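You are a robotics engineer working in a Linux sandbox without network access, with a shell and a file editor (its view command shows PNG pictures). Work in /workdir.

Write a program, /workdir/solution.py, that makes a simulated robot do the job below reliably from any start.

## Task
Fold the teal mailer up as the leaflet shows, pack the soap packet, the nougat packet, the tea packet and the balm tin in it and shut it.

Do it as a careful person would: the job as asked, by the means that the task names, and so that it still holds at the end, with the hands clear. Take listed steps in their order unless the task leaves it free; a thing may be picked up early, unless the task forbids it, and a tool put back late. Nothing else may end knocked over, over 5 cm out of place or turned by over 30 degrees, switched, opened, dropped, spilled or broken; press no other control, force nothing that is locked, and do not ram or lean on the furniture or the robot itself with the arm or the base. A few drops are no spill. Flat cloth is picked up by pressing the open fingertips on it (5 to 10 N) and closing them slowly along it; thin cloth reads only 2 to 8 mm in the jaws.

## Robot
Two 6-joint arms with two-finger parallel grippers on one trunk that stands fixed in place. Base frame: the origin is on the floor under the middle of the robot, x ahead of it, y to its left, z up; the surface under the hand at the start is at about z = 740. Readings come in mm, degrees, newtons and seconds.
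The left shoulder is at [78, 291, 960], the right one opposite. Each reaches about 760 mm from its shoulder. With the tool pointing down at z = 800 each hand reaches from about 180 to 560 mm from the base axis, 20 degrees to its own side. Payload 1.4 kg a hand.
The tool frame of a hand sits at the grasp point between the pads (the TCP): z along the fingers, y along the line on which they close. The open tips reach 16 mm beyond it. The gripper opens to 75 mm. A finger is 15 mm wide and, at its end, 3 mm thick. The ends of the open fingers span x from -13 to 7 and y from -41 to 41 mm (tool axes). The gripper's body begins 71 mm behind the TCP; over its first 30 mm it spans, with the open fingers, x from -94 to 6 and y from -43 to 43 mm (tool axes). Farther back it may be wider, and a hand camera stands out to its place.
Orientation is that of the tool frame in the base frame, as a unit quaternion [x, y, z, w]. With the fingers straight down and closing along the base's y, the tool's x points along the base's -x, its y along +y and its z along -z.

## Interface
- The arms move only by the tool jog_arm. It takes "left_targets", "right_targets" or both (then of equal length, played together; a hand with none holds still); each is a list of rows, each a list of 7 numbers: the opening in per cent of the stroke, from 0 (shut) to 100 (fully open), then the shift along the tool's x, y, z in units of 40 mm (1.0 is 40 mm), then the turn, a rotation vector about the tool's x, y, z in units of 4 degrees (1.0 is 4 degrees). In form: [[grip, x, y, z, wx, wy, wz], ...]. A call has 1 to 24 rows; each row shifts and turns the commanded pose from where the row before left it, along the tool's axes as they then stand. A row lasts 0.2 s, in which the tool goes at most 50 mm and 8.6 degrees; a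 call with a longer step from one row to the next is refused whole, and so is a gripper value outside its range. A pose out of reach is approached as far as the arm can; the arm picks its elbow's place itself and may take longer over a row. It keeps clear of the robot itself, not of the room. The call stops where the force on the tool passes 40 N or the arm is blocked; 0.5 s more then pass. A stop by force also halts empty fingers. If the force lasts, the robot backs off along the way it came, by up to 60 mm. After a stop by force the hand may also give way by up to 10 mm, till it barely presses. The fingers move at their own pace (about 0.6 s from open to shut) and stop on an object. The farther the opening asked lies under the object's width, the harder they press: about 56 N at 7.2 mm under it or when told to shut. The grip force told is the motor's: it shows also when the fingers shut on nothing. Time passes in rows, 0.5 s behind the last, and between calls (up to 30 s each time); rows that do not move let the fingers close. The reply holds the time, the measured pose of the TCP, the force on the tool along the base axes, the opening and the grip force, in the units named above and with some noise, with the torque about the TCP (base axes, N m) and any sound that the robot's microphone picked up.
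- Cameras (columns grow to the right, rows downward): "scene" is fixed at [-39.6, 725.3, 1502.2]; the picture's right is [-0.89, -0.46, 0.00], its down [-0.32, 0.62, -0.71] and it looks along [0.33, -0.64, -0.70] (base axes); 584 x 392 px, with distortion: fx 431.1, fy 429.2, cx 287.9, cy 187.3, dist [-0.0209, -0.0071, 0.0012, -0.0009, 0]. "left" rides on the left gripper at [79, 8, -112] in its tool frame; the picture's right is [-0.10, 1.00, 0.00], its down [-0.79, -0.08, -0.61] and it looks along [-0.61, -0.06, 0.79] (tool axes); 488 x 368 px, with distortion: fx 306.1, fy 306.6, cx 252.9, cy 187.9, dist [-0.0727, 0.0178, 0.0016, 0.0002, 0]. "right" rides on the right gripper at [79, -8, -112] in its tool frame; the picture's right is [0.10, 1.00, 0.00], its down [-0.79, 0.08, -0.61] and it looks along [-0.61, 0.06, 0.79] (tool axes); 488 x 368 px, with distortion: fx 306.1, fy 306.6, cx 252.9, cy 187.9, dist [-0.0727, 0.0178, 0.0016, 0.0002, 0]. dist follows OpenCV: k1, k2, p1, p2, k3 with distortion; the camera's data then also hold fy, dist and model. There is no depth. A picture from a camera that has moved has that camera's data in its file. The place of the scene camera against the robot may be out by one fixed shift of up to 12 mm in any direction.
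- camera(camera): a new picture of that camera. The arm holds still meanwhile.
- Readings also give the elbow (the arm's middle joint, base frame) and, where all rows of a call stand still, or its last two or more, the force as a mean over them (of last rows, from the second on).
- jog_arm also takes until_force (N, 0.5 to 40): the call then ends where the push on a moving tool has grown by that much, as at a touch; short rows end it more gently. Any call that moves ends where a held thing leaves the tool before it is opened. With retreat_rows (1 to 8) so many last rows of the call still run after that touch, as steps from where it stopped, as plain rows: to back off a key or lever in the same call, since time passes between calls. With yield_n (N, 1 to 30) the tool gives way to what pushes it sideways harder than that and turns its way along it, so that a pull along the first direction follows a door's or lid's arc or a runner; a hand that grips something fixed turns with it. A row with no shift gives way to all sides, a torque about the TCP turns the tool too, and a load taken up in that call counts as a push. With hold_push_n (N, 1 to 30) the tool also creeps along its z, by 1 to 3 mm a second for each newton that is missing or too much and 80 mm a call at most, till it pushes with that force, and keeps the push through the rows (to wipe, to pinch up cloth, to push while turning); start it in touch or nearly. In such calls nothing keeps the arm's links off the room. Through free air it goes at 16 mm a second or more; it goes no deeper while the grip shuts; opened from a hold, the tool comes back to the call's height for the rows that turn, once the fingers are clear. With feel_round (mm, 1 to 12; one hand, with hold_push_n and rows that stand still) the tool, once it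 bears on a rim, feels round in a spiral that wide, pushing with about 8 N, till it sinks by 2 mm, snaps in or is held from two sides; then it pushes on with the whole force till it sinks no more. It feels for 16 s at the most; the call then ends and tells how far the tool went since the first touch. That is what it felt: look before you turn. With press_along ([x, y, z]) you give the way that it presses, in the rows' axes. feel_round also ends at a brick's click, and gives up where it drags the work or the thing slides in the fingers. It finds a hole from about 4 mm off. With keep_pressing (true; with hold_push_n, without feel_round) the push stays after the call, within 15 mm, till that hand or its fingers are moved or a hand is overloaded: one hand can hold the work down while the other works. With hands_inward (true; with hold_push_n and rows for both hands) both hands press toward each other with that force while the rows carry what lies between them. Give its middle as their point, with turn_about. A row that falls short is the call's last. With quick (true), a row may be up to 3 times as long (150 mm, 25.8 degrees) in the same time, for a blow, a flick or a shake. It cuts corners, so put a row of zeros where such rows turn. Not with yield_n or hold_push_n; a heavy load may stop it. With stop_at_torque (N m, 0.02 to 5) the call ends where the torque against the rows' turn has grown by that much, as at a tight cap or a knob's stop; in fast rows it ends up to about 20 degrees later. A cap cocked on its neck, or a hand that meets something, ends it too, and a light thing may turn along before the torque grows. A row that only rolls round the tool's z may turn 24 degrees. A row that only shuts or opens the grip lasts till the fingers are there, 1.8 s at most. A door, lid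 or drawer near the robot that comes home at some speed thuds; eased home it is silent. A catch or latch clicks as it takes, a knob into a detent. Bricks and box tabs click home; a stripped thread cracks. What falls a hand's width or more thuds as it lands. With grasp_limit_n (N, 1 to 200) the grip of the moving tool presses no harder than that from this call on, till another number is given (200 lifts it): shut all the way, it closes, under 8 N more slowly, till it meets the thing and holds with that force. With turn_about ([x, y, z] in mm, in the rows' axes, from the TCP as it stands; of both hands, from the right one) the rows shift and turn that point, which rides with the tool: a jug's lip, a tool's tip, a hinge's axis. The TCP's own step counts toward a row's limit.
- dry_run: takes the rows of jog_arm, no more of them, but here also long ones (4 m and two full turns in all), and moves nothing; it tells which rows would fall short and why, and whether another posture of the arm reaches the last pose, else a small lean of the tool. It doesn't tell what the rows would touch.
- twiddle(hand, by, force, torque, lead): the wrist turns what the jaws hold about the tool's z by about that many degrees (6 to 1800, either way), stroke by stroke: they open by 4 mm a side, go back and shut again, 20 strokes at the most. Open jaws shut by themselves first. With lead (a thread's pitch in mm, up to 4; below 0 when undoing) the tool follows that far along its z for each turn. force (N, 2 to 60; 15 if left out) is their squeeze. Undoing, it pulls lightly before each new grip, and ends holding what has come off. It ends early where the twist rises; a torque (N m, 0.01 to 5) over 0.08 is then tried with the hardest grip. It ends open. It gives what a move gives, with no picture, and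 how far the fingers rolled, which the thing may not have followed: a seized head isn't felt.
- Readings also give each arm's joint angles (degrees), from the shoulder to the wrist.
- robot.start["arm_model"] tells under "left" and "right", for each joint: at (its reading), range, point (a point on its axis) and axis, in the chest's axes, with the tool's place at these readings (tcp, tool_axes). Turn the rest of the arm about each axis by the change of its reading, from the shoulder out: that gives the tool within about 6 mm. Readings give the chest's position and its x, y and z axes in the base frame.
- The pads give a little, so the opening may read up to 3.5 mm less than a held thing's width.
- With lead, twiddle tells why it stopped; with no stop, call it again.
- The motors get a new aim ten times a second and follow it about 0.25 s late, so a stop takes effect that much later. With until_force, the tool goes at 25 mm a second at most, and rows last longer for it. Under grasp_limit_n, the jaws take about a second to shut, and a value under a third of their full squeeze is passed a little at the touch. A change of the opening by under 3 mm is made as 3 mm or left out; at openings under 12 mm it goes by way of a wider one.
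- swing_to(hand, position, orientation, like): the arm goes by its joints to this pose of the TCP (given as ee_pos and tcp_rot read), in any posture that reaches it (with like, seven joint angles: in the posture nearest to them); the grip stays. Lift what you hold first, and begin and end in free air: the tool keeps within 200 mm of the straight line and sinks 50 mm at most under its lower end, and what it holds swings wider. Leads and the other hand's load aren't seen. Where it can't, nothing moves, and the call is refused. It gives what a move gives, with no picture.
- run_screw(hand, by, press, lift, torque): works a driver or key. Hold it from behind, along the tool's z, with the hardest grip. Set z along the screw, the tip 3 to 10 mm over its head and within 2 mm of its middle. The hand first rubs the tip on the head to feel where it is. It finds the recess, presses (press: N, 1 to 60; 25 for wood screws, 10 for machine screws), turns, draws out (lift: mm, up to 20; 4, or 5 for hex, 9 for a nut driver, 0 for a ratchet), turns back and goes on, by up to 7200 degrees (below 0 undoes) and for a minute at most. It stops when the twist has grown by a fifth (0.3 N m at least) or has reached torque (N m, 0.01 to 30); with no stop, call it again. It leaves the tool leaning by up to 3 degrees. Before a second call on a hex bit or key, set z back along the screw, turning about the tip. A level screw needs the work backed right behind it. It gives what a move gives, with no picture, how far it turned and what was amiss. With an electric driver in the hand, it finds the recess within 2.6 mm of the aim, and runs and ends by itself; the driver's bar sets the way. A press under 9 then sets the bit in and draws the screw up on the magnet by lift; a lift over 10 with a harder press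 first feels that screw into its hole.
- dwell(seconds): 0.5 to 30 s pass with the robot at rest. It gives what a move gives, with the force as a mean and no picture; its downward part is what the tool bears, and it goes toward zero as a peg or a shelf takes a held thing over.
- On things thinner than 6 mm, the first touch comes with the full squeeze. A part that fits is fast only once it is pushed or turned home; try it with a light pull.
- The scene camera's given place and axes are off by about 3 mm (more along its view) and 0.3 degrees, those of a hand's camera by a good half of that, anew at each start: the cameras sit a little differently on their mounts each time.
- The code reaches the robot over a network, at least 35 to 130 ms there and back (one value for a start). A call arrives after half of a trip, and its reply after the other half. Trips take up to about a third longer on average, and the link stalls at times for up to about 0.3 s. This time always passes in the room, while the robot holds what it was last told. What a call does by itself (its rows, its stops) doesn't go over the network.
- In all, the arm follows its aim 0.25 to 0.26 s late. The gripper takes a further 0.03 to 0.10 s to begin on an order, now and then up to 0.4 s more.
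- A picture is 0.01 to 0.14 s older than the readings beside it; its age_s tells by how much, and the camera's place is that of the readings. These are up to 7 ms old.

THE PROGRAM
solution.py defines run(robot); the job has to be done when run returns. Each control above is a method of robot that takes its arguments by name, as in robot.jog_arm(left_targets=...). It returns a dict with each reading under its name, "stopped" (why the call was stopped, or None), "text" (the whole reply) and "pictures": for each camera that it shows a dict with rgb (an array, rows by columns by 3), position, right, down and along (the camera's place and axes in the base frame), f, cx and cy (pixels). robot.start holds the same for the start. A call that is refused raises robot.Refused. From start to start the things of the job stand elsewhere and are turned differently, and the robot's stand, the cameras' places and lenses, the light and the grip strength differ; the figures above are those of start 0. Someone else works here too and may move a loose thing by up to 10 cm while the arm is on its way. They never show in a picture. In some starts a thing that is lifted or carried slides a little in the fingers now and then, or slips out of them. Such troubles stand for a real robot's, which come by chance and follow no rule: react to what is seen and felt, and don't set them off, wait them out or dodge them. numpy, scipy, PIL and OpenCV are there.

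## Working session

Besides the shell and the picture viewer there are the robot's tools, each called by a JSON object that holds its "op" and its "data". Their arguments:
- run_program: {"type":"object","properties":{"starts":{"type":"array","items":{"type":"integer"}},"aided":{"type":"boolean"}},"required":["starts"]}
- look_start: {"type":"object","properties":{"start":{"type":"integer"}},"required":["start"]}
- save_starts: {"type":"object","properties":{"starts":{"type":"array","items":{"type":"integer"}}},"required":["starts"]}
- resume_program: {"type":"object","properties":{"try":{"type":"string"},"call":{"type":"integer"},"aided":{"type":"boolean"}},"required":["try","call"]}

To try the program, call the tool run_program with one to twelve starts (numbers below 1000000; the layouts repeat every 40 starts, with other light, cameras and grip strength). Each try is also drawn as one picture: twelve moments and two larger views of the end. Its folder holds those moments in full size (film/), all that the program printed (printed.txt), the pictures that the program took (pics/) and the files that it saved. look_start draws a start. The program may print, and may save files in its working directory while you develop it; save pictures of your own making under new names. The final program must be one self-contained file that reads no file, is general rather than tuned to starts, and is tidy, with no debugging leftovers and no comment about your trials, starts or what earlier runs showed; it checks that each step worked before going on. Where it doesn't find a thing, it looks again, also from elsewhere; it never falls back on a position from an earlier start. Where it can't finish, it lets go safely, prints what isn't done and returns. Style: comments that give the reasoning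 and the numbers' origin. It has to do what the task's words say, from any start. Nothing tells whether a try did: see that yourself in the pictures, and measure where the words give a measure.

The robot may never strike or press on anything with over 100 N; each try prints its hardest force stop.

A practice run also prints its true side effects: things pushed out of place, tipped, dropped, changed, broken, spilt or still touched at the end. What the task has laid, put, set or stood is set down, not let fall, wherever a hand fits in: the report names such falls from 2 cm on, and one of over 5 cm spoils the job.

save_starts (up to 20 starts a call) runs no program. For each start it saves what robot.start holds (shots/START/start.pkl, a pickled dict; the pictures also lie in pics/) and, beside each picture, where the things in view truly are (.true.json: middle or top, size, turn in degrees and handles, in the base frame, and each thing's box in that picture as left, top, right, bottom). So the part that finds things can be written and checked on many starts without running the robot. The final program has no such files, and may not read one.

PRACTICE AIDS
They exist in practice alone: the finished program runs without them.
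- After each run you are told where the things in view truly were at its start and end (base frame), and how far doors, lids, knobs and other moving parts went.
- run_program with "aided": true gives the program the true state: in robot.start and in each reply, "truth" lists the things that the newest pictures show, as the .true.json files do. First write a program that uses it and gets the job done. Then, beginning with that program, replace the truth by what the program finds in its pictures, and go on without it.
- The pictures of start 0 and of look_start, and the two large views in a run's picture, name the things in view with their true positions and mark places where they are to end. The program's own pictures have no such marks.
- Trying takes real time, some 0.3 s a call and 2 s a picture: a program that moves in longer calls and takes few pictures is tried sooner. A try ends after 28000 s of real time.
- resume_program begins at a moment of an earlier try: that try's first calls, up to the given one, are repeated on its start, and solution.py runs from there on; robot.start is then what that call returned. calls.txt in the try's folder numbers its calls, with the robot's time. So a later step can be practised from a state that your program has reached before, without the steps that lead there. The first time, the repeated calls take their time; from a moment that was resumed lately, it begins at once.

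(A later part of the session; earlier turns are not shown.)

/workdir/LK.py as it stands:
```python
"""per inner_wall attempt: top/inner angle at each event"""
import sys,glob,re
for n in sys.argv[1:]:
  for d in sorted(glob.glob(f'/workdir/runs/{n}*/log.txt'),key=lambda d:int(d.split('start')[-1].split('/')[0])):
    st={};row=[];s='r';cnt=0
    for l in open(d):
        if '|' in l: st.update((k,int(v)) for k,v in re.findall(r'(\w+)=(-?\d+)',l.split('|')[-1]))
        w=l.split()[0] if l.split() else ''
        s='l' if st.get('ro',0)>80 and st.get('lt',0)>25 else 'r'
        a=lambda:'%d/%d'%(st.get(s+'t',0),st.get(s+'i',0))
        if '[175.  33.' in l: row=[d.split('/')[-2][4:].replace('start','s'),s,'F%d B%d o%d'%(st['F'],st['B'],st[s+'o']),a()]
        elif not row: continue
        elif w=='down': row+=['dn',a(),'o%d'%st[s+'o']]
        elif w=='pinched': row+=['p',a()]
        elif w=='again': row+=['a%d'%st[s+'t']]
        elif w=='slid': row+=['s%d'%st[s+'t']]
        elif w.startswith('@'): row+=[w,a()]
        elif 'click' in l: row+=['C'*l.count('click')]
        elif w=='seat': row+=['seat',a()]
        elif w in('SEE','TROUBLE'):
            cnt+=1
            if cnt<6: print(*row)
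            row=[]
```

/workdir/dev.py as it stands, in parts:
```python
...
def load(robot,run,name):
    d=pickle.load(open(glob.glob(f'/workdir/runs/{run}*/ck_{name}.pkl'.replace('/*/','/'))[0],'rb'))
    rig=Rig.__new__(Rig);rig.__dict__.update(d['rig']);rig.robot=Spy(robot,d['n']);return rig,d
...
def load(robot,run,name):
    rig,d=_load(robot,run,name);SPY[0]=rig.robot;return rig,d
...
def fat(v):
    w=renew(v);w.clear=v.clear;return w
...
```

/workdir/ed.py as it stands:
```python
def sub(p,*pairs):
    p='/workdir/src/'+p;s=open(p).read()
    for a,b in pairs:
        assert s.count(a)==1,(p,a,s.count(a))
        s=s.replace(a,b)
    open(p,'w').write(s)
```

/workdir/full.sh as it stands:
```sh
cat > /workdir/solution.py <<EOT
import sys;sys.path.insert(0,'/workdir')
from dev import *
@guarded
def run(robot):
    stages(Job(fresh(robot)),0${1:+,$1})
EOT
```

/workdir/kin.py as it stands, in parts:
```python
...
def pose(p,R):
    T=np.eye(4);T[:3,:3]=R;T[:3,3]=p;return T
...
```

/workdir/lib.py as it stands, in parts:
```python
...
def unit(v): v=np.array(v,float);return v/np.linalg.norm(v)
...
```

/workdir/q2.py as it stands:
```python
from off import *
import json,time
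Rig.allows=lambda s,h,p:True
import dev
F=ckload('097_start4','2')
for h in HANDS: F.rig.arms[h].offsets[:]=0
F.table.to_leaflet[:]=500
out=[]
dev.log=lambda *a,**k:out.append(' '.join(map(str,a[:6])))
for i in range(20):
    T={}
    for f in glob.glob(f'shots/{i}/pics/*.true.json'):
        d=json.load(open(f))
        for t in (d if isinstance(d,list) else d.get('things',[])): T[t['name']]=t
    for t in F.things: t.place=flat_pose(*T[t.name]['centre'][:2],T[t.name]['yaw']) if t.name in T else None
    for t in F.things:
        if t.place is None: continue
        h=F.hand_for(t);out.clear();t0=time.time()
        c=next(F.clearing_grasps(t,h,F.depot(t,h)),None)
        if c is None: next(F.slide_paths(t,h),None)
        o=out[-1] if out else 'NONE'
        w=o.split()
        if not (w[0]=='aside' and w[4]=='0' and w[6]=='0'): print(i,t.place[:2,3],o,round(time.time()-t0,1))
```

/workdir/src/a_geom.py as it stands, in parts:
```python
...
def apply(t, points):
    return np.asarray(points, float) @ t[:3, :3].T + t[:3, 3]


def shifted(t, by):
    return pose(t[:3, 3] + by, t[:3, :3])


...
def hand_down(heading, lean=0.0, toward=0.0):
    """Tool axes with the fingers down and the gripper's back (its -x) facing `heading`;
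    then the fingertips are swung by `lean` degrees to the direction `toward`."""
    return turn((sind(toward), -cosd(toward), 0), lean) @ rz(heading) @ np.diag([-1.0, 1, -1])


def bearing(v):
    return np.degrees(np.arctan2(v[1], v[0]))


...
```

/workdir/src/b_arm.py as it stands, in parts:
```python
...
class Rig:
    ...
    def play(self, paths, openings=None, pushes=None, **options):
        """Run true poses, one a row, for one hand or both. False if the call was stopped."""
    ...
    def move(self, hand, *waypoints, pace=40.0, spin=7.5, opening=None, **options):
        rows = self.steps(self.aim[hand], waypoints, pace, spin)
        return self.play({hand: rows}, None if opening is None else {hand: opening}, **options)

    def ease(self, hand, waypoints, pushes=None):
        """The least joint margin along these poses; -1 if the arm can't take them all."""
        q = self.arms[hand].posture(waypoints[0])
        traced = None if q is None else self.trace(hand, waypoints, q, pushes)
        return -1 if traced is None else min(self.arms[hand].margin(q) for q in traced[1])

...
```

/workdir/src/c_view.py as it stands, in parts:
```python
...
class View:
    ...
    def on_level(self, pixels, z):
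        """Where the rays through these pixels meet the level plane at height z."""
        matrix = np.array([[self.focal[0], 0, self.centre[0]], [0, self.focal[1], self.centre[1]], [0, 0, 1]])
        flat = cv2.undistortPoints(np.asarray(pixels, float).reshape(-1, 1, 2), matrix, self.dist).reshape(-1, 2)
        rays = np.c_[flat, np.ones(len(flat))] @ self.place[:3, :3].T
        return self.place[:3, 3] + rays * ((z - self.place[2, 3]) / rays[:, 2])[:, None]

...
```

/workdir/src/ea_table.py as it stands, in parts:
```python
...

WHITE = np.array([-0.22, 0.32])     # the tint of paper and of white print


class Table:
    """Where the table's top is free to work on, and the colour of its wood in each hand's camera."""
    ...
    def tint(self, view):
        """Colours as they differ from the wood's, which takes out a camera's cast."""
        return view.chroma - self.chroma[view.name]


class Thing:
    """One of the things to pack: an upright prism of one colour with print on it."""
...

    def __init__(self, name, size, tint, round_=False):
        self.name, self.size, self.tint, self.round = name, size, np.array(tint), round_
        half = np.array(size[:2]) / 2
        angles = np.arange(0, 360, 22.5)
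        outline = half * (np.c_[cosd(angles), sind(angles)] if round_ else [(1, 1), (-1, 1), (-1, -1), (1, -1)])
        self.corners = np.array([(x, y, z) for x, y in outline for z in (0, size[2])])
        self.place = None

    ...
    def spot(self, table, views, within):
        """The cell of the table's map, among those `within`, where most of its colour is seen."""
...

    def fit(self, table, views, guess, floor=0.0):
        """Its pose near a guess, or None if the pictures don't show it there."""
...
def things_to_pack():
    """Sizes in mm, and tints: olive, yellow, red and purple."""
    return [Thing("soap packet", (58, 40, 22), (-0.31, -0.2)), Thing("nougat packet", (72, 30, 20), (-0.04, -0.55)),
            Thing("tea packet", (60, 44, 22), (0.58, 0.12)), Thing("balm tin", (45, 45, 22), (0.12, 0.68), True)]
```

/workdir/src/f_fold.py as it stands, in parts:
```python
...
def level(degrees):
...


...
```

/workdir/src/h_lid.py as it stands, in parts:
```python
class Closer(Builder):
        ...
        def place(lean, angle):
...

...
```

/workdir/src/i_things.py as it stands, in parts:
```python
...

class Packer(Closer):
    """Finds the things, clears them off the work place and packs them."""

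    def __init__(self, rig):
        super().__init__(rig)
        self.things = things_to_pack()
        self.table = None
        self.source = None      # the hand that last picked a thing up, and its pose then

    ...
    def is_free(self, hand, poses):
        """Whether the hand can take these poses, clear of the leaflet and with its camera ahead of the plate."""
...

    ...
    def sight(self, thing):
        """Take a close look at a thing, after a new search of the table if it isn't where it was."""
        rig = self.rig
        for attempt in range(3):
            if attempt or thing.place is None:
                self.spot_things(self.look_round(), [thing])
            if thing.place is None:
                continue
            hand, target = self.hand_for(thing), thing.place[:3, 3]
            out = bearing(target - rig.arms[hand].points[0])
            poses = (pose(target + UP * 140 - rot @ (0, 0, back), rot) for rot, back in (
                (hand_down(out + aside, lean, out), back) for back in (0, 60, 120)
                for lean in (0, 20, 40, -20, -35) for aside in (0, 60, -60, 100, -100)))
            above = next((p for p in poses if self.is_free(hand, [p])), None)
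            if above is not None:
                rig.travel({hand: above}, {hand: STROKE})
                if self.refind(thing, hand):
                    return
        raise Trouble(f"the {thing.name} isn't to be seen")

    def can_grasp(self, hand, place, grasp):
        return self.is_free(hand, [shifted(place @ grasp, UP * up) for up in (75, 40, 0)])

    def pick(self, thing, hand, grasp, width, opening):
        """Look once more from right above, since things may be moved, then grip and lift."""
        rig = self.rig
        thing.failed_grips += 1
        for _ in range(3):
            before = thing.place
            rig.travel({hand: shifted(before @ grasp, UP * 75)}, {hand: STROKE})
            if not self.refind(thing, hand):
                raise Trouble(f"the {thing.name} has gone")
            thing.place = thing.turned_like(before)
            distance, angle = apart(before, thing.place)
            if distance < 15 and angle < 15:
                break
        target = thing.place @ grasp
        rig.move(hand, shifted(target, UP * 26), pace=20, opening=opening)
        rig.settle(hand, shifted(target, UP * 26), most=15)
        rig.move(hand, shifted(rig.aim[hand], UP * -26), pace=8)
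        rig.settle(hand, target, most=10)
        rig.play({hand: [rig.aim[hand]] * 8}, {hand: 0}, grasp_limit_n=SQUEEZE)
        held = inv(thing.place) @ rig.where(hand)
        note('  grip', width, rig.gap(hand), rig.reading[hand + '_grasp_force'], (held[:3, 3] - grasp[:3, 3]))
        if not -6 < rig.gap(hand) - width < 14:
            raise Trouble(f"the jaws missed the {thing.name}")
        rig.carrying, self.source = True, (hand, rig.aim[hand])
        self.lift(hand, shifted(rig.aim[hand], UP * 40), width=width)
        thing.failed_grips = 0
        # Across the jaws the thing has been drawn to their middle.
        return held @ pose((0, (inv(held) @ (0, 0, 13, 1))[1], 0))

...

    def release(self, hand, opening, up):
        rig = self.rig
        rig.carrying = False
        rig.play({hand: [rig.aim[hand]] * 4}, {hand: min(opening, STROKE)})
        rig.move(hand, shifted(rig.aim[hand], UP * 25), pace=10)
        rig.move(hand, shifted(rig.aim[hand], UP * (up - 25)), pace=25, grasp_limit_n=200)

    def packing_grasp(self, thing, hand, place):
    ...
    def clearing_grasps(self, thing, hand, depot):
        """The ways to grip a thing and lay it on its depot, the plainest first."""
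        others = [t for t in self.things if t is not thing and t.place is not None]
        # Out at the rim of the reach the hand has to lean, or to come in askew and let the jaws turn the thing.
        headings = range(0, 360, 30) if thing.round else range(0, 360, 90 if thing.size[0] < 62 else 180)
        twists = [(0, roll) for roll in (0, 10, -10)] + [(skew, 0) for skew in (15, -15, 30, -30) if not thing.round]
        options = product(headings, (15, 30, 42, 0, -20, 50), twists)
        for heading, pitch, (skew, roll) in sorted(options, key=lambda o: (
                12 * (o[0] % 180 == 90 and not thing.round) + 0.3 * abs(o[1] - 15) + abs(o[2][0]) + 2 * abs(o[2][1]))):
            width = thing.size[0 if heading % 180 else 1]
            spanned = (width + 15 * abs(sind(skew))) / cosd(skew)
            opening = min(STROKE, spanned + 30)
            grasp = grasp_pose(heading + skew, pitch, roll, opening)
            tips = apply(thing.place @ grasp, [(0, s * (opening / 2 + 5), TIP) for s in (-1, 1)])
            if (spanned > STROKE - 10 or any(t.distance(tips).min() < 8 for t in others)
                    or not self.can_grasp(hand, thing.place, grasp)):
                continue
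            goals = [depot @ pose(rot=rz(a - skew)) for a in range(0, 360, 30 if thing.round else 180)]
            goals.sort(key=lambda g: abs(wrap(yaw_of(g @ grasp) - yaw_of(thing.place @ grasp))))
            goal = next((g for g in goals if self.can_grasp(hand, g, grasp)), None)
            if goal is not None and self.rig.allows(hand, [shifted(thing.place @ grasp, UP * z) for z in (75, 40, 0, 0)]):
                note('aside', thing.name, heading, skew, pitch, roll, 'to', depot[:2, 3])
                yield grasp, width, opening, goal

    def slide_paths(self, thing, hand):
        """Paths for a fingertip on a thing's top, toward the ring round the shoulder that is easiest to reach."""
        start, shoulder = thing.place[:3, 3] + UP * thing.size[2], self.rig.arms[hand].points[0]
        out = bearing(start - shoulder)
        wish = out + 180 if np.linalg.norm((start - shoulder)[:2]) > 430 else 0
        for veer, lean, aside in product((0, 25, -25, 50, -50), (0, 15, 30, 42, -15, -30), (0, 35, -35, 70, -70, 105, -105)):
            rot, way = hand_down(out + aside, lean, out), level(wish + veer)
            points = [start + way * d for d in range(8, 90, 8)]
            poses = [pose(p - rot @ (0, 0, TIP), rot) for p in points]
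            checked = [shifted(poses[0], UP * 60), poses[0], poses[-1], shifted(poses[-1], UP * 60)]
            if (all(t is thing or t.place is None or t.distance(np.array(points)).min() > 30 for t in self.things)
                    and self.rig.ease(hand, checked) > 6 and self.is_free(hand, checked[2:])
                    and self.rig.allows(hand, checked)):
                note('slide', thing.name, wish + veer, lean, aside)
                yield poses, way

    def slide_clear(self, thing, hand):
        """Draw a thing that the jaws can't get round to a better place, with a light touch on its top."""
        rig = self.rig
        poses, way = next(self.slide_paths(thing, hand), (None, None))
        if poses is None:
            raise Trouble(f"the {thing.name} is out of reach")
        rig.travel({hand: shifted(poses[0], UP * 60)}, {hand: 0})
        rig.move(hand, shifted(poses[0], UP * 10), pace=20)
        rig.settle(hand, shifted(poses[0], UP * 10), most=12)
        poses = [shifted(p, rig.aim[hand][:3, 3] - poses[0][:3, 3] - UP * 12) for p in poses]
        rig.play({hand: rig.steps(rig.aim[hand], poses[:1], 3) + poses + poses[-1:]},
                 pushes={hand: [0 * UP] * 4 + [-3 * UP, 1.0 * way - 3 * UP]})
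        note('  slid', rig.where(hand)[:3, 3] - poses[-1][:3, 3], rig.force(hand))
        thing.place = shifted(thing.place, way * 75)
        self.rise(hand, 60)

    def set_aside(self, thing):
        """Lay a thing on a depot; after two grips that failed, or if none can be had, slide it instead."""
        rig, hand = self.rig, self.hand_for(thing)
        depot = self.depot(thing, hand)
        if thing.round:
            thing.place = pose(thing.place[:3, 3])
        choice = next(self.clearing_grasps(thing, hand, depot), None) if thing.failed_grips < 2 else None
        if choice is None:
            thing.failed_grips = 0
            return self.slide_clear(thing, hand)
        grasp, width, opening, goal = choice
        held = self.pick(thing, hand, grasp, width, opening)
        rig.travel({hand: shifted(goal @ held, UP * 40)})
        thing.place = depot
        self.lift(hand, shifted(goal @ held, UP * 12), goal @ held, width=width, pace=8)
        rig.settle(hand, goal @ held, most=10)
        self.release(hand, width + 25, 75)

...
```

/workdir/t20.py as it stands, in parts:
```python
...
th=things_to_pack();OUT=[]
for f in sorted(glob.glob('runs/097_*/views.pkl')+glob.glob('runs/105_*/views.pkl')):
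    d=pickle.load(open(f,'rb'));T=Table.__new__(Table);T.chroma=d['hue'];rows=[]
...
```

{"op": "resume_program", "data": {"try": "105_start17", "call": 545, "aided": true}}

```text
start 17: the program ran to its end; ended at 1221 s after 223 calls; force stops 0; side effects: none; picture: runs/112_start17/film.png
truly, at the start (base frame, mm): teal mailer middle [342.0, -65.0, 741.0], turned 116.0 degrees; soap packet middle [339.0, 262.0, 751.0], turned -24.0 degrees; teal mailer inside top [338.0, -67.0, 743.0], turned 116.0 degrees; nougat packet middle [424.0, 199.0, 750.0], turned -179.0 degrees; tea packet middle [214.0, -395.0, 751.0], turned 169.0 degrees; balm tin middle [321.0, -385.0, 751.0], turned -153.0 degrees; teal mailer right outer wall middle [285.0, 49.0, 741.0], turned to -0.0 degrees (shut 90.0, open 0.0); teal mailer right wall top middle [271.0, 78.0, 741.0], turned to 0.0 degrees (shut 90.0, open 0.0); teal mailer right back ear middle [213.0, 5.0, 741.0], turned to 0.0 degrees (shut 90.0, open 0.0); teal mailer right inner wall middle [257.0, 107.0, 741.0], turned to 0.0 degrees (shut 90.0, open 0.0); teal mailer left inner wall middle [426.0, -237.0, 741.0], turned to 0.0 degrees (shut 90.0, open 0.0); teal mailer right front ear middle [364.0, 79.0, 741.0], turned to -0.0 degrees (shut 90.0, open 0.0); teal mailer left wall top middle [412.0, -209.0, 741.0], turned to 0.0 degrees (shut 90.0, open 0.0); teal mailer left back ear middle [319.0, -210.0, 741.0], turned to 0.0 degrees (shut 90.0, open 0.0); teal mailer left outer wall middle [398.0, -180.0, 741.0], turned to -0.0 degrees (shut 90.0, open 0.0); teal mailer back wall middle [265.0, -103.0, 741.0], turned to -0.0 degrees (shut 90.0, open 0.0)
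truly, at the end (base frame, mm): teal mailer middle [459.0, 4.0, 741.0], turned -88.0 degrees; soap packet middle [368.0, 471.0, 751.0], turned -60.0 degrees; teal mailer inside top [463.0, 4.0, 743.0], turned -88.0 degrees; tea packet middle [266.0, -419.0, 751.0], turned 169.0 degrees; balm tin middle [391.0, -457.0, 751.0], turned -152.0 degrees; teal mailer right lid wing middle [520.0, -102.0, 855.0], turned to 0.5 degrees (shut 90.0, open 0.0); teal mailer right wall top middle [461.0, -91.0, 799.0], turned to 93.6 degrees (shut 90.0, open 0.0); teal mailer left lid wing middle [515.0, 114.0, 855.0], turned to -1.4 degrees (shut 90.0, open 0.0); teal mailer left wall top middle [456.0, 99.0, 800.0], turned to 89.2 degrees (shut 90.0, open 0.0); teal mailer tuck flap middle [512.0, 6.0, 934.0], turned to 15.6 degrees (shut 90.0, open 0.0); teal mailer right outer wall middle [461.0, -94.0, 771.0], turned to 89.5 degrees (shut 90.0, open 0.0); teal mailer right inner wall middle [461.0, -87.0, 771.0], turned to 85.7 degrees (shut 90.0, open 0.0); teal mailer left outer wall middle [456.0, 103.0, 771.0], turned to 89.5 degrees (shut 90.0, open 0.0); teal mailer left inner wall middle [456.0, 96.0, 771.0], turned to 90.1 degrees (shut 90.0, open 0.0); teal mailer front wall middle [402.0, 3.0, 770.0], turned to 89.4 degrees (shut 90.0, open 0.0); teal mailer lid middle [517.0, 6.0, 854.0], turned to -0.8 degrees (shut 90.0, open 0.0)
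truly, parts that move: teal mailer right outer wall turns from 90 (shut) to 0 (open) degrees: -0 at the start, -0 to 90.4 on the way, 89.5 at the end; teal mailer right wall top turns from 90 (shut) to 0 (open) degrees: 0 at the start, 0 to 98 on the way, 93.6 at the end; teal mailer right back ear turns from 90 (shut) to 0 (open) degrees: 0 at the start, 0 to 89.9 on the way, 89.5 at the end; teal mailer right inner wall turns from 90 (shut) to 0 (open) degrees: 0 at the start, 0 to 111.1 on the way, 85.7 at the end; teal mailer left inner wall turns from 90 (shut) to 0 (open) degrees: 0 at the start, 0 to 106.5 on the way, 90.1 at the end; teal mailer right front ear turns from 90 (shut) to 0 (open) degrees: -0 at the start, -0 to 102.4 on the way, 89.5 at the end; teal mailer left wall top turns from 90 (shut) to 0 (open) degrees: 0 at the start, -0.6 to 98.7 on the way, 89.2 at the end; teal mailer left back ear turns from 90 (shut) to 0 (open) degrees: 0 at the start, 0 to 160.7 on the way, 89.5 at the end
```

```bash
cd /workdir; sed -i 's/cnt<4/cnt<6/' LK.py; python LK.py 112; grep -E "^(rails|square|eased|ears|SEE|TROUBLE|==|dev)" runs/112*/log.txt | cut -c1-130 | head -24
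```

```text
s17 r F87 B86 o31 39/20 dn 98/61 o89 p 69/111
s17 r F83 B92 o45 55/59 dn 77/90 o89 p 69/111 a69 s69 a69 s69 a69 s74 a74 s77 a80 CC s80 seat 82/97
s17 l F88 B88 o31 39/18 dn 98/58 o90 p 74/106 a77 CC s81 seat 86/93
rails [-89.1  -0.8  51.4] | #554 F=78 lfe=77 lo=10 lt=5 li=33
square [-91.1  -3.   41.4] | #555 F=90 B=89 lfe=74 lbe=70 lt=0 li=20 ro=15
eased [-91.1  -2.9  41.9] | #556 F=87 B=86 lo=15 ro=24
SEE [450.  -7.] -89.4 err -2 -15 -0.3 T~20 rfe~67 lo~20 lt~0 li~10 ro~87 rt~36 ri~24 0.92 | #597 T=13 lfe=78 rfe=81 lo=21 ro=50
rails [-86.4  -6.9  49.3] | #605 
square [-86.1 -15.8  43.6] | #606 F=92 lfe=74 rfe=88 lo=0 ro=47
rails [-88.7   0.8  49.9] | #610 F=77 B=82 lfe=68 rfe=79 lbe=71 rbe=79 lo=13
square [-88.5   3.5  43.3] | #611 F=83 B=92 lfe=66 lbe=67 rbe=88 lo=0 ro=45 lw=-2
eased [-88.7   1.9  43.4] | #612 
SEE [455.  -6.] -89.4 err -3 -10 -0.8 lfe~78 lo~0 lt~7 li~10 ro~91 rt~99 ri~90 0.91 | #685 F=88 lfe=63 rt=84 ri=95
ears in [-47.3   1.5  35.3] | #695 B=90 lfe=135 lbe=142 lo=11
SEE [459.  -6.] -89.4 err 0 -11 -1.2 lo~40 li~10 0.90 | #718 T=16 lfe=83
SEE [457.  -8.] -89.6 err -2 -12 -1.2 lo~91 lt~103 li~90 ro~91 rt~97 ri~90 0.92 | #768 lt=89 li=90
== ck 10 at call 768 t=1221
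```

```bash
cd /workdir && sed -i '/DEBUG_SKIP/d' src/j_job.py && python - <<'E'
from ed import sub
sub('ea_table.py',
('''WHITE = np.array([-0.22, 0.32])     # the tint of paper and of white print
''','''# Tints, measured in the hands' pictures: of the leaflet's paper and of the four things.
WHITE, OLIVE, YELLOW, RED, PURPLE = np.array([(-0.22, 0.32), (-0.31, -0.2), (-0.04, -0.55), (0.58, 0.12), (0.12, 0.68)])
'''),
('''        return view.chroma - self.chroma[view.name]
''','''        tint = view.chroma - self.chroma[view.name]
        # Overexposed yellow has its red clipped and would pass for olive, which is never so bright.
        tint[(view.bright > 235) & (tint @ unit(OLIVE + YELLOW) > 0.15)] = YELLOW
        return tint
'''),
('''np.array(tint), round_''','''tint, round_'''),
('''    """Sizes in mm, and tints: olive, yellow, red and purple."""
    return [Thing("soap packet", (58, 40, 22), (-0.31, -0.2)), Thing("nougat packet", (72, 30, 20), (-0.04, -0.55)),
            Thing("tea packet", (60, 44, 22), (0.58, 0.12)), Thing("balm tin", (45, 45, 22), (0.12, 0.68), True)]''',
'''    return [Thing("soap packet", (58, 40, 22), OLIVE), Thing("nougat packet", (72, 30, 20), YELLOW),
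            Thing("tea packet", (60, 44, 22), RED), Thing("balm tin", (45, 45, 22), PURPLE, round_=True)]'''))
sub('i_things.py',
('''class Packer(Closer):''','''def approach(target):
    """The poses on the way to a grasp. From the first, back along the fingers, the camera sees the whole thing."""
    return [shifted(target @ pose((0, 0, -50)), UP * 35), shifted(target, UP * 40), target]


class Packer(Closer):'''),
('''            poses = (pose(target + UP * 140 - rot @ (0, 0, back), rot) for rot, back in (
                (hand_down(out + aside, lean, out), back) for back in (0, 60, 120)
                for lean in (0, 20, 40, -20, -35) for aside in (0, 60, -60, 100, -100)))
''','''            # Along this line in the tool's frame a thing shows midway between the fingers and the picture's edge.
            poses = (pose(target, hand_down(out + aside, lean, out)) @ pose((0.31 * back, 0, -140 - back))
                     for back, lean, aside in product((0, 60, 120), (0, 20, 40, -20, -35), (0, 60, -60, 100, -100)))
'''),
('''        return self.is_free(hand, [shifted(place @ grasp, UP * up) for up in (75, 40, 0)])
''','''        """Whether a grasp can be had, even if a closer look shows the thing 8 mm farther off."""
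        poses, out = approach(place @ grasp), level(bearing(place[:3, 3] - self.rig.arms[hand].points[0]))
        return self.is_free(hand, poses) and self.rig.ease(hand, [shifted(p, 8 * out) for p in poses]) > 1
'''),
('''{hand: shifted(before @ grasp, UP * 75)}''','''{hand: approach(before @ grasp)[0]}'''),
('''        rig.move(hand, shifted(target, UP * 26), pace=20, opening=opening)
''','''        rig.move(hand, shifted(target, UP * 40), shifted(target, UP * 26), pace=20, opening=opening)
'''),
('''    def release(self, hand, opening, up):
        rig = self.rig
        rig.carrying = False
        rig.play({hand: [rig.aim[hand]] * 4}, {hand: min(opening, STROKE)})
        rig.move(hand, shifted(rig.aim[hand], UP * 25), pace=10)
        rig.move(hand, shifted(rig.aim[hand], UP * (up - 25)), pace=25, grasp_limit_n=200)
''','''    def release(self, hand, opening):
        rig = self.rig
        rig.carrying = False
        back, above, here = approach(rig.aim[hand])
        rig.play({hand: [here] * 4}, {hand: min(opening, STROKE)})
        rig.move(hand, above, pace=10)
        rig.move(hand, back, pace=25, grasp_limit_n=200)
'''),
('''self.release(hand, width + 25, 75)''','''self.release(hand, width + 25)'''),
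('''[shifted(thing.place @ grasp, UP * z) for z in (75, 40, 0, 0)]):''','''approach(thing.place @ grasp) + [thing.place @ grasp]):'''),
('''for d in range(8, 90, 8)]''','''for d in range(0, 82, 8)]'''),
('''[0 * UP] * 4 + [-3 * UP, 1.0 * way - 3 * UP]''','''[0 * UP] * 4 + [-4 * UP, 1.5 * way - 4 * UP]'''))
E
cat > t21.py <<'E'
from dev import *
import PIL.Image as I
th={t.name:t for t in things_to_pack()};res={}
for f in sorted(glob.glob('runs/097_*/views.pkl')+glob.glob('runs/105_*/views.pkl')):
    if f.split('/')[1] not in('105_start1','105_start19','105_start10','097_start14','105_start17'): continue
    d=pickle.load(open(f,'rb'));s=pickle.load(open(f.replace('views','survey'),'rb'));V=[fat(v) for v in s['V']]
    T=Table(V,apply(s['B'],(0,55,0)));print(f,T.near,T.far,[t.spot(T,V,T.about)[:2].tolist() for t in th.values()])
    q=[]
    for n,v in d['V'][:22]:
        if n not in('soap packet','nougat packet'): continue
        v=fat(v);c=v.on_level([(250,80)],751)[0];t=th[n]
        sp=t.spot(T,[v],(np.linalg.norm(GROUND-c,axis=-1)<150)&T.about)
        if sp is None: q.append(n[0]+'-');continue
        t.fit(T,[v],sp);q.append('%s%d'%(n[0],100*t.quality[0]))
    print('  ',*q)
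E
python t21.py; grep -h "^spot" runs/105_start19/log.txt runs/097_start14/log.txt | cut -c1-40; python q2.py
```

```text
runs/097_start14/views.pkl 328.0 800.0 [[472.0, 364.0], [584.0, 336.0], [504.0, -364.0], [396.0, -320.0]]
   s88 s- s87 n93 n93 n96 n95 n96 n94 n94 s86 s87
runs/105_start1/views.pkl 288.0 728.0 [[664.0, 152.0], [488.0, 164.0], [368.0, -480.0], [504.0, -432.0]]
   n95 n95 n90 s57 s88 s- s65 s88 s- s69 s84 s93 s87 s86 s86 s86 s91 s85 s86 s87
runs/105_start10/views.pkl 176.0 584.0 [[192.0, 120.0], [276.0, 204.0], [248.0, -536.0], [464.0, -448.0]]
   n95 n96 n93 s93 s92 s98 s- s86 s93 s90 n93 n96 s86 s89
runs/105_start17/views.pkl 124.0 588.0 [[344.0, 260.0], [436.0, 196.0], [216.0, -412.0], [316.0, -392.0]]
   s93 s94 s94 n96 n95 n94
runs/105_start19/views.pkl 256.0 764.0 [[404.0, 288.0], [444.0, 180.0], [480.0, -420.0], [420.0, -280.0]]
   s91 s93 s88 s91 s89 n87 n91 n87 n91 n93 n92 n90 s91 s89
spot soap packet [404. 288.] | #61 
spot nougat packet [448. 172.] | #61 
spot tea packet [ 480. -420.] | #61 
spot balm tin [ 420. -280.] | #61 
spot soap packet [472. 368.] | #61 
spot nougat packet [588. 336.] | #61 
spot tea packet [ 504. -364.] | #61 
spot balm tin [ 396. -320.] | #61 
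8 [215. 170.] aside nougat packet 180 0 42 -10 0.3
10 [193. 130.] slide soap packet 0 -15 35 | 1.0
```

```bash
cd /workdir && cat src/d_blank.py; sh full.sh
```

```text
# ------------------------------------------------------------ the flat blank
# Box frame: origin on the table under the middle of the floor panel, x along the
# long side, y toward the lid, z up. All sizes were measured on the blank, in mm.

CARD = 3.0
HALF_OUTLINE = [
    (0, -104.5), (7, -107.5), (10.5, -114.6), (95, -114.6), (95, -112.8), (122, -110.6), (146.5, -97.6),
    (146.5, -60), (146.5, -57.9), (156.3, -57.9), (163, -54), (218.8, -50.9), (218.8, 50.9), (163, 54),
    (156.3, 57.9), (146.5, 57.9), (146.5, 60), (146.5, 97.6), (122, 110.4), (95, 112.3), (95, 114.6), (87, 117),
    (99.5, 120.8), (112, 130), (125.5, 147.6), (135, 164.2), (135, 200.4), (87.2, 216.6), (87.2, 224.3),
    (81.9, 224.3), (81.9, 256), (78.6, 266.4), (72, 272.6), (62, 275.8), (0, 275.8)]
OUTLINE = np.array(HALF_OUTLINE + [(-x, y) for x, y in HALF_OUTLINE[-2:0:-1]], float)


def search_blank(views):
    """The pose at which the blank's outline best covers teal and leaves wood outside,
    and the share of the blank that is seen there."""
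    evidence = np.clip(sum(v.from_above(v.teal * 1.0 - v.warm) for v in views), -1, 1).astype(np.float32)
    half, best = 78, (-np.inf,)
    padded = np.pad(evidence, half)
    for yaw in range(0, 360, 3):
        shape = np.zeros((2 * half + 1,) * 2, np.float32)
        corners = (OUTLINE @ rz(yaw)[:2, :2].T)[:, ::-1] / CELL + half
        cv2.fillPoly(shape, [np.round(corners).astype(np.int32)], 1)
        ring = cv2.dilate(shape, np.ones((11, 11))) - shape
        _, score, _, (column, row) = cv2.minMaxLoc(cv2.matchTemplate(padded, shape - 0.6 * ring, cv2.TM_CCORR))
        if score > best[0]:
            best = score, pose(GROUND[row, column], rz(yaw)), score / (shape + 0.6 * ring).sum()
    return best[1:]


def edge_points(polygon, spacing=4.0, shortest=8.0):
    """Points along an anticlockwise polygon's sides, with their outward normals."""
    points, normals = [], []
    for a, b in zip(polygon, np.roll(polygon, -1, 0)):
        length = np.linalg.norm(b - a)
        if length >= shortest:
            count = max(1, int(length / spacing))
            points += [a + (b - a) * (i + 0.5) / count for i in range(count)]
            normals += [np.array([b[1] - a[1], a[0] - b[0]]) / length] * count
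    return np.array(points), np.array(normals)


def match_outline(view, place, reach):
    """Pair the blank's outline, seen from `place` (box frame), with the teal-to-wood edges within
    `reach` pixels. Gives the model points, the pixels found and the edges' normals there."""
    flat, normal = edge_points(OUTLINE)
    # An edge that faces the camera shows the card's dark side, which ends on the table.
    facing = ((place[:2, 3] - flat) * normal).sum(1) > 0
    points = np.c_[flat, np.where(facing, 0, CARD)]
    pixels = view.project(points, place)
    along = view.project(points + np.c_[-normal[:, 1], normal[:, 0], 0 * facing], place) - pixels
    across = np.c_[along[:, 1], -along[:, 0]] / (np.linalg.norm(along, axis=1)[:, None] + 1e-9)
    outward = view.project(points + np.c_[normal, 0 * facing], place) - pixels
    across *= np.sign((outward * across).sum(1))[:, None]
    offsets = np.arange(-reach - 3, reach + 3.1, 0.5)
    lines = pixels[:, None] + across[:, None] * offsets[None, :, None]
    teal, warm, red = (view.sample(image, lines) for image in (view.teal, view.warm, view.rgb[..., 0]))
    rise = (red[:, 7:-5] - red[:, 5:-7]).clip(0) * (teal[:, :-12] > 0.5) * (warm[:, 12:] > 0.5)
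    offsets = offsets[6:-6]
    score = rise / (1 + (offsets / reach) ** 2)
    weight = rise ** 2 * (np.abs(np.arange(len(offsets)) - score.argmax(1)[:, None]) <= 3)
    found = pixels + across * ((weight * offsets).sum(1) / (weight.sum(1) + 1e-9))[:, None]
    good = score.max(1) > 3
    return points[good], found[good], across[good]


def edge_misses(view, place, matches):
    points, pixels, normals = matches
    return ((view.project(points, place) - pixels) * normals).sum(1)


def fit_camera(view, guess, reaches=(45, 45, 30, 30, 20, 12, 8, 5, 3, 3)):
    """The camera's pose over the flat blank, from its outline. An uncalibrated hand camera is
    mostly turned (up to 6 degrees, 35 pixels), so its position is held while the search is wide."""
    place = guess
    for reach in reaches:
        matches = match_outline(view, place, reach)
        if len(matches[0]) < 30:
            return None

        def moved(x, place=place):
            return pose(place[:3, 3] + x[:3], from_rotvec(x[3:] / 3.5) @ place[:3, :3])

        def misses(x):
            trial = moved(x)
            drift = (trial[:3, 3] - guess[:3, 3]) * (0.1 if reach > 10 else 0.02)
            return np.r_[edge_misses(view, trial, matches), drift]

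        place = moved(least_squares(misses, np.zeros(6), loss="cauchy", f_scale=max(0.5, reach / 8)).x)
    if np.median(np.abs(edge_misses(view, place, matches))) > 0.6:
        return None
    return place, matches


def calibrate(rig, sightings, box):
    """Fit both arms' joint offsets, the cameras' seats and the blank's pose to hand pictures of it.
    The priors are the stated errors: a degree at the shoulder, up to three at the wrist, 2 mm at a seat."""
    spread = np.tile(np.r_[0.8, 1.0, 1.5, 2.0, 2.0, 3.0, 1.2, 1.2, 2.0, 0.2, 0.2, 0.2], 2)
    notes = []
    for view, place, matches in sightings:
        # How firmly the picture fixes each way of moving the camera; edges are good to about half a
        # pixel but err together, and the arm's play adds about 1 mm and 0.25 degrees that no model has.
        base = edge_misses(view, place, matches)
        jac = np.array([edge_misses(view, place @ pose(d[:3], from_rotvec(d[3:])), matches) - base
                        for d in np.eye(6) * 0.01]).T / 0.01
        covariance = np.linalg.inv(jac.T @ jac / 1.5 ** 2 + 1e-4 * np.eye(6))
        covariance += np.diag([1.0] * 3 + [0.2] * 3) ** 2
        arm = rig.arms[view.name]
        notes.append((view, place, np.linalg.cholesky(np.linalg.inv(covariance)).T, view.q + arm.sag(view.q),
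                      inv(arm.forward(view.q)) @ view.tool @ view.seat))

    def unpack(x):
        parts = {h: (p[:6], pose(p[6:9], from_rotvec(p[9:]))) for h, p in zip(HANDS, x[:24].reshape(2, 12))}
        return parts, pose(box[:3, 3] + [x[24], x[25], 0], rz(x[26]) @ box[:3, :3])

    def misses(x):
        parts, trial = unpack(x)
        rows = [x[:24] / spread, x[24:] / (15, 15, 3)]
        for view, place, weight, q, seat in notes:
            offsets, mount = parts[view.name]
            slip = inv(trial @ place) @ rig.arms[view.name].forward(q + offsets) @ seat @ mount
            rows.append(weight @ np.r_[slip[:3, 3], rotvec(slip[:3, :3])])
        return np.concatenate(rows)

    fit = least_squares(misses, np.zeros(27), loss="soft_l1", f_scale=2.0)
    parts, box = unpack(fit.x)
    for hand, (offsets, mount) in parts.items():
        rig.arms[hand].offsets, rig.arms[hand].mount = offsets, mount
    for hand in HANDS:
        arm = rig.arms[hand]
        rig.aim[hand] = arm.error(rig.joints(hand)) @ rig.command[hand]
    return box, np.sqrt(np.mean(fit.fun[27:] ** 2))
```

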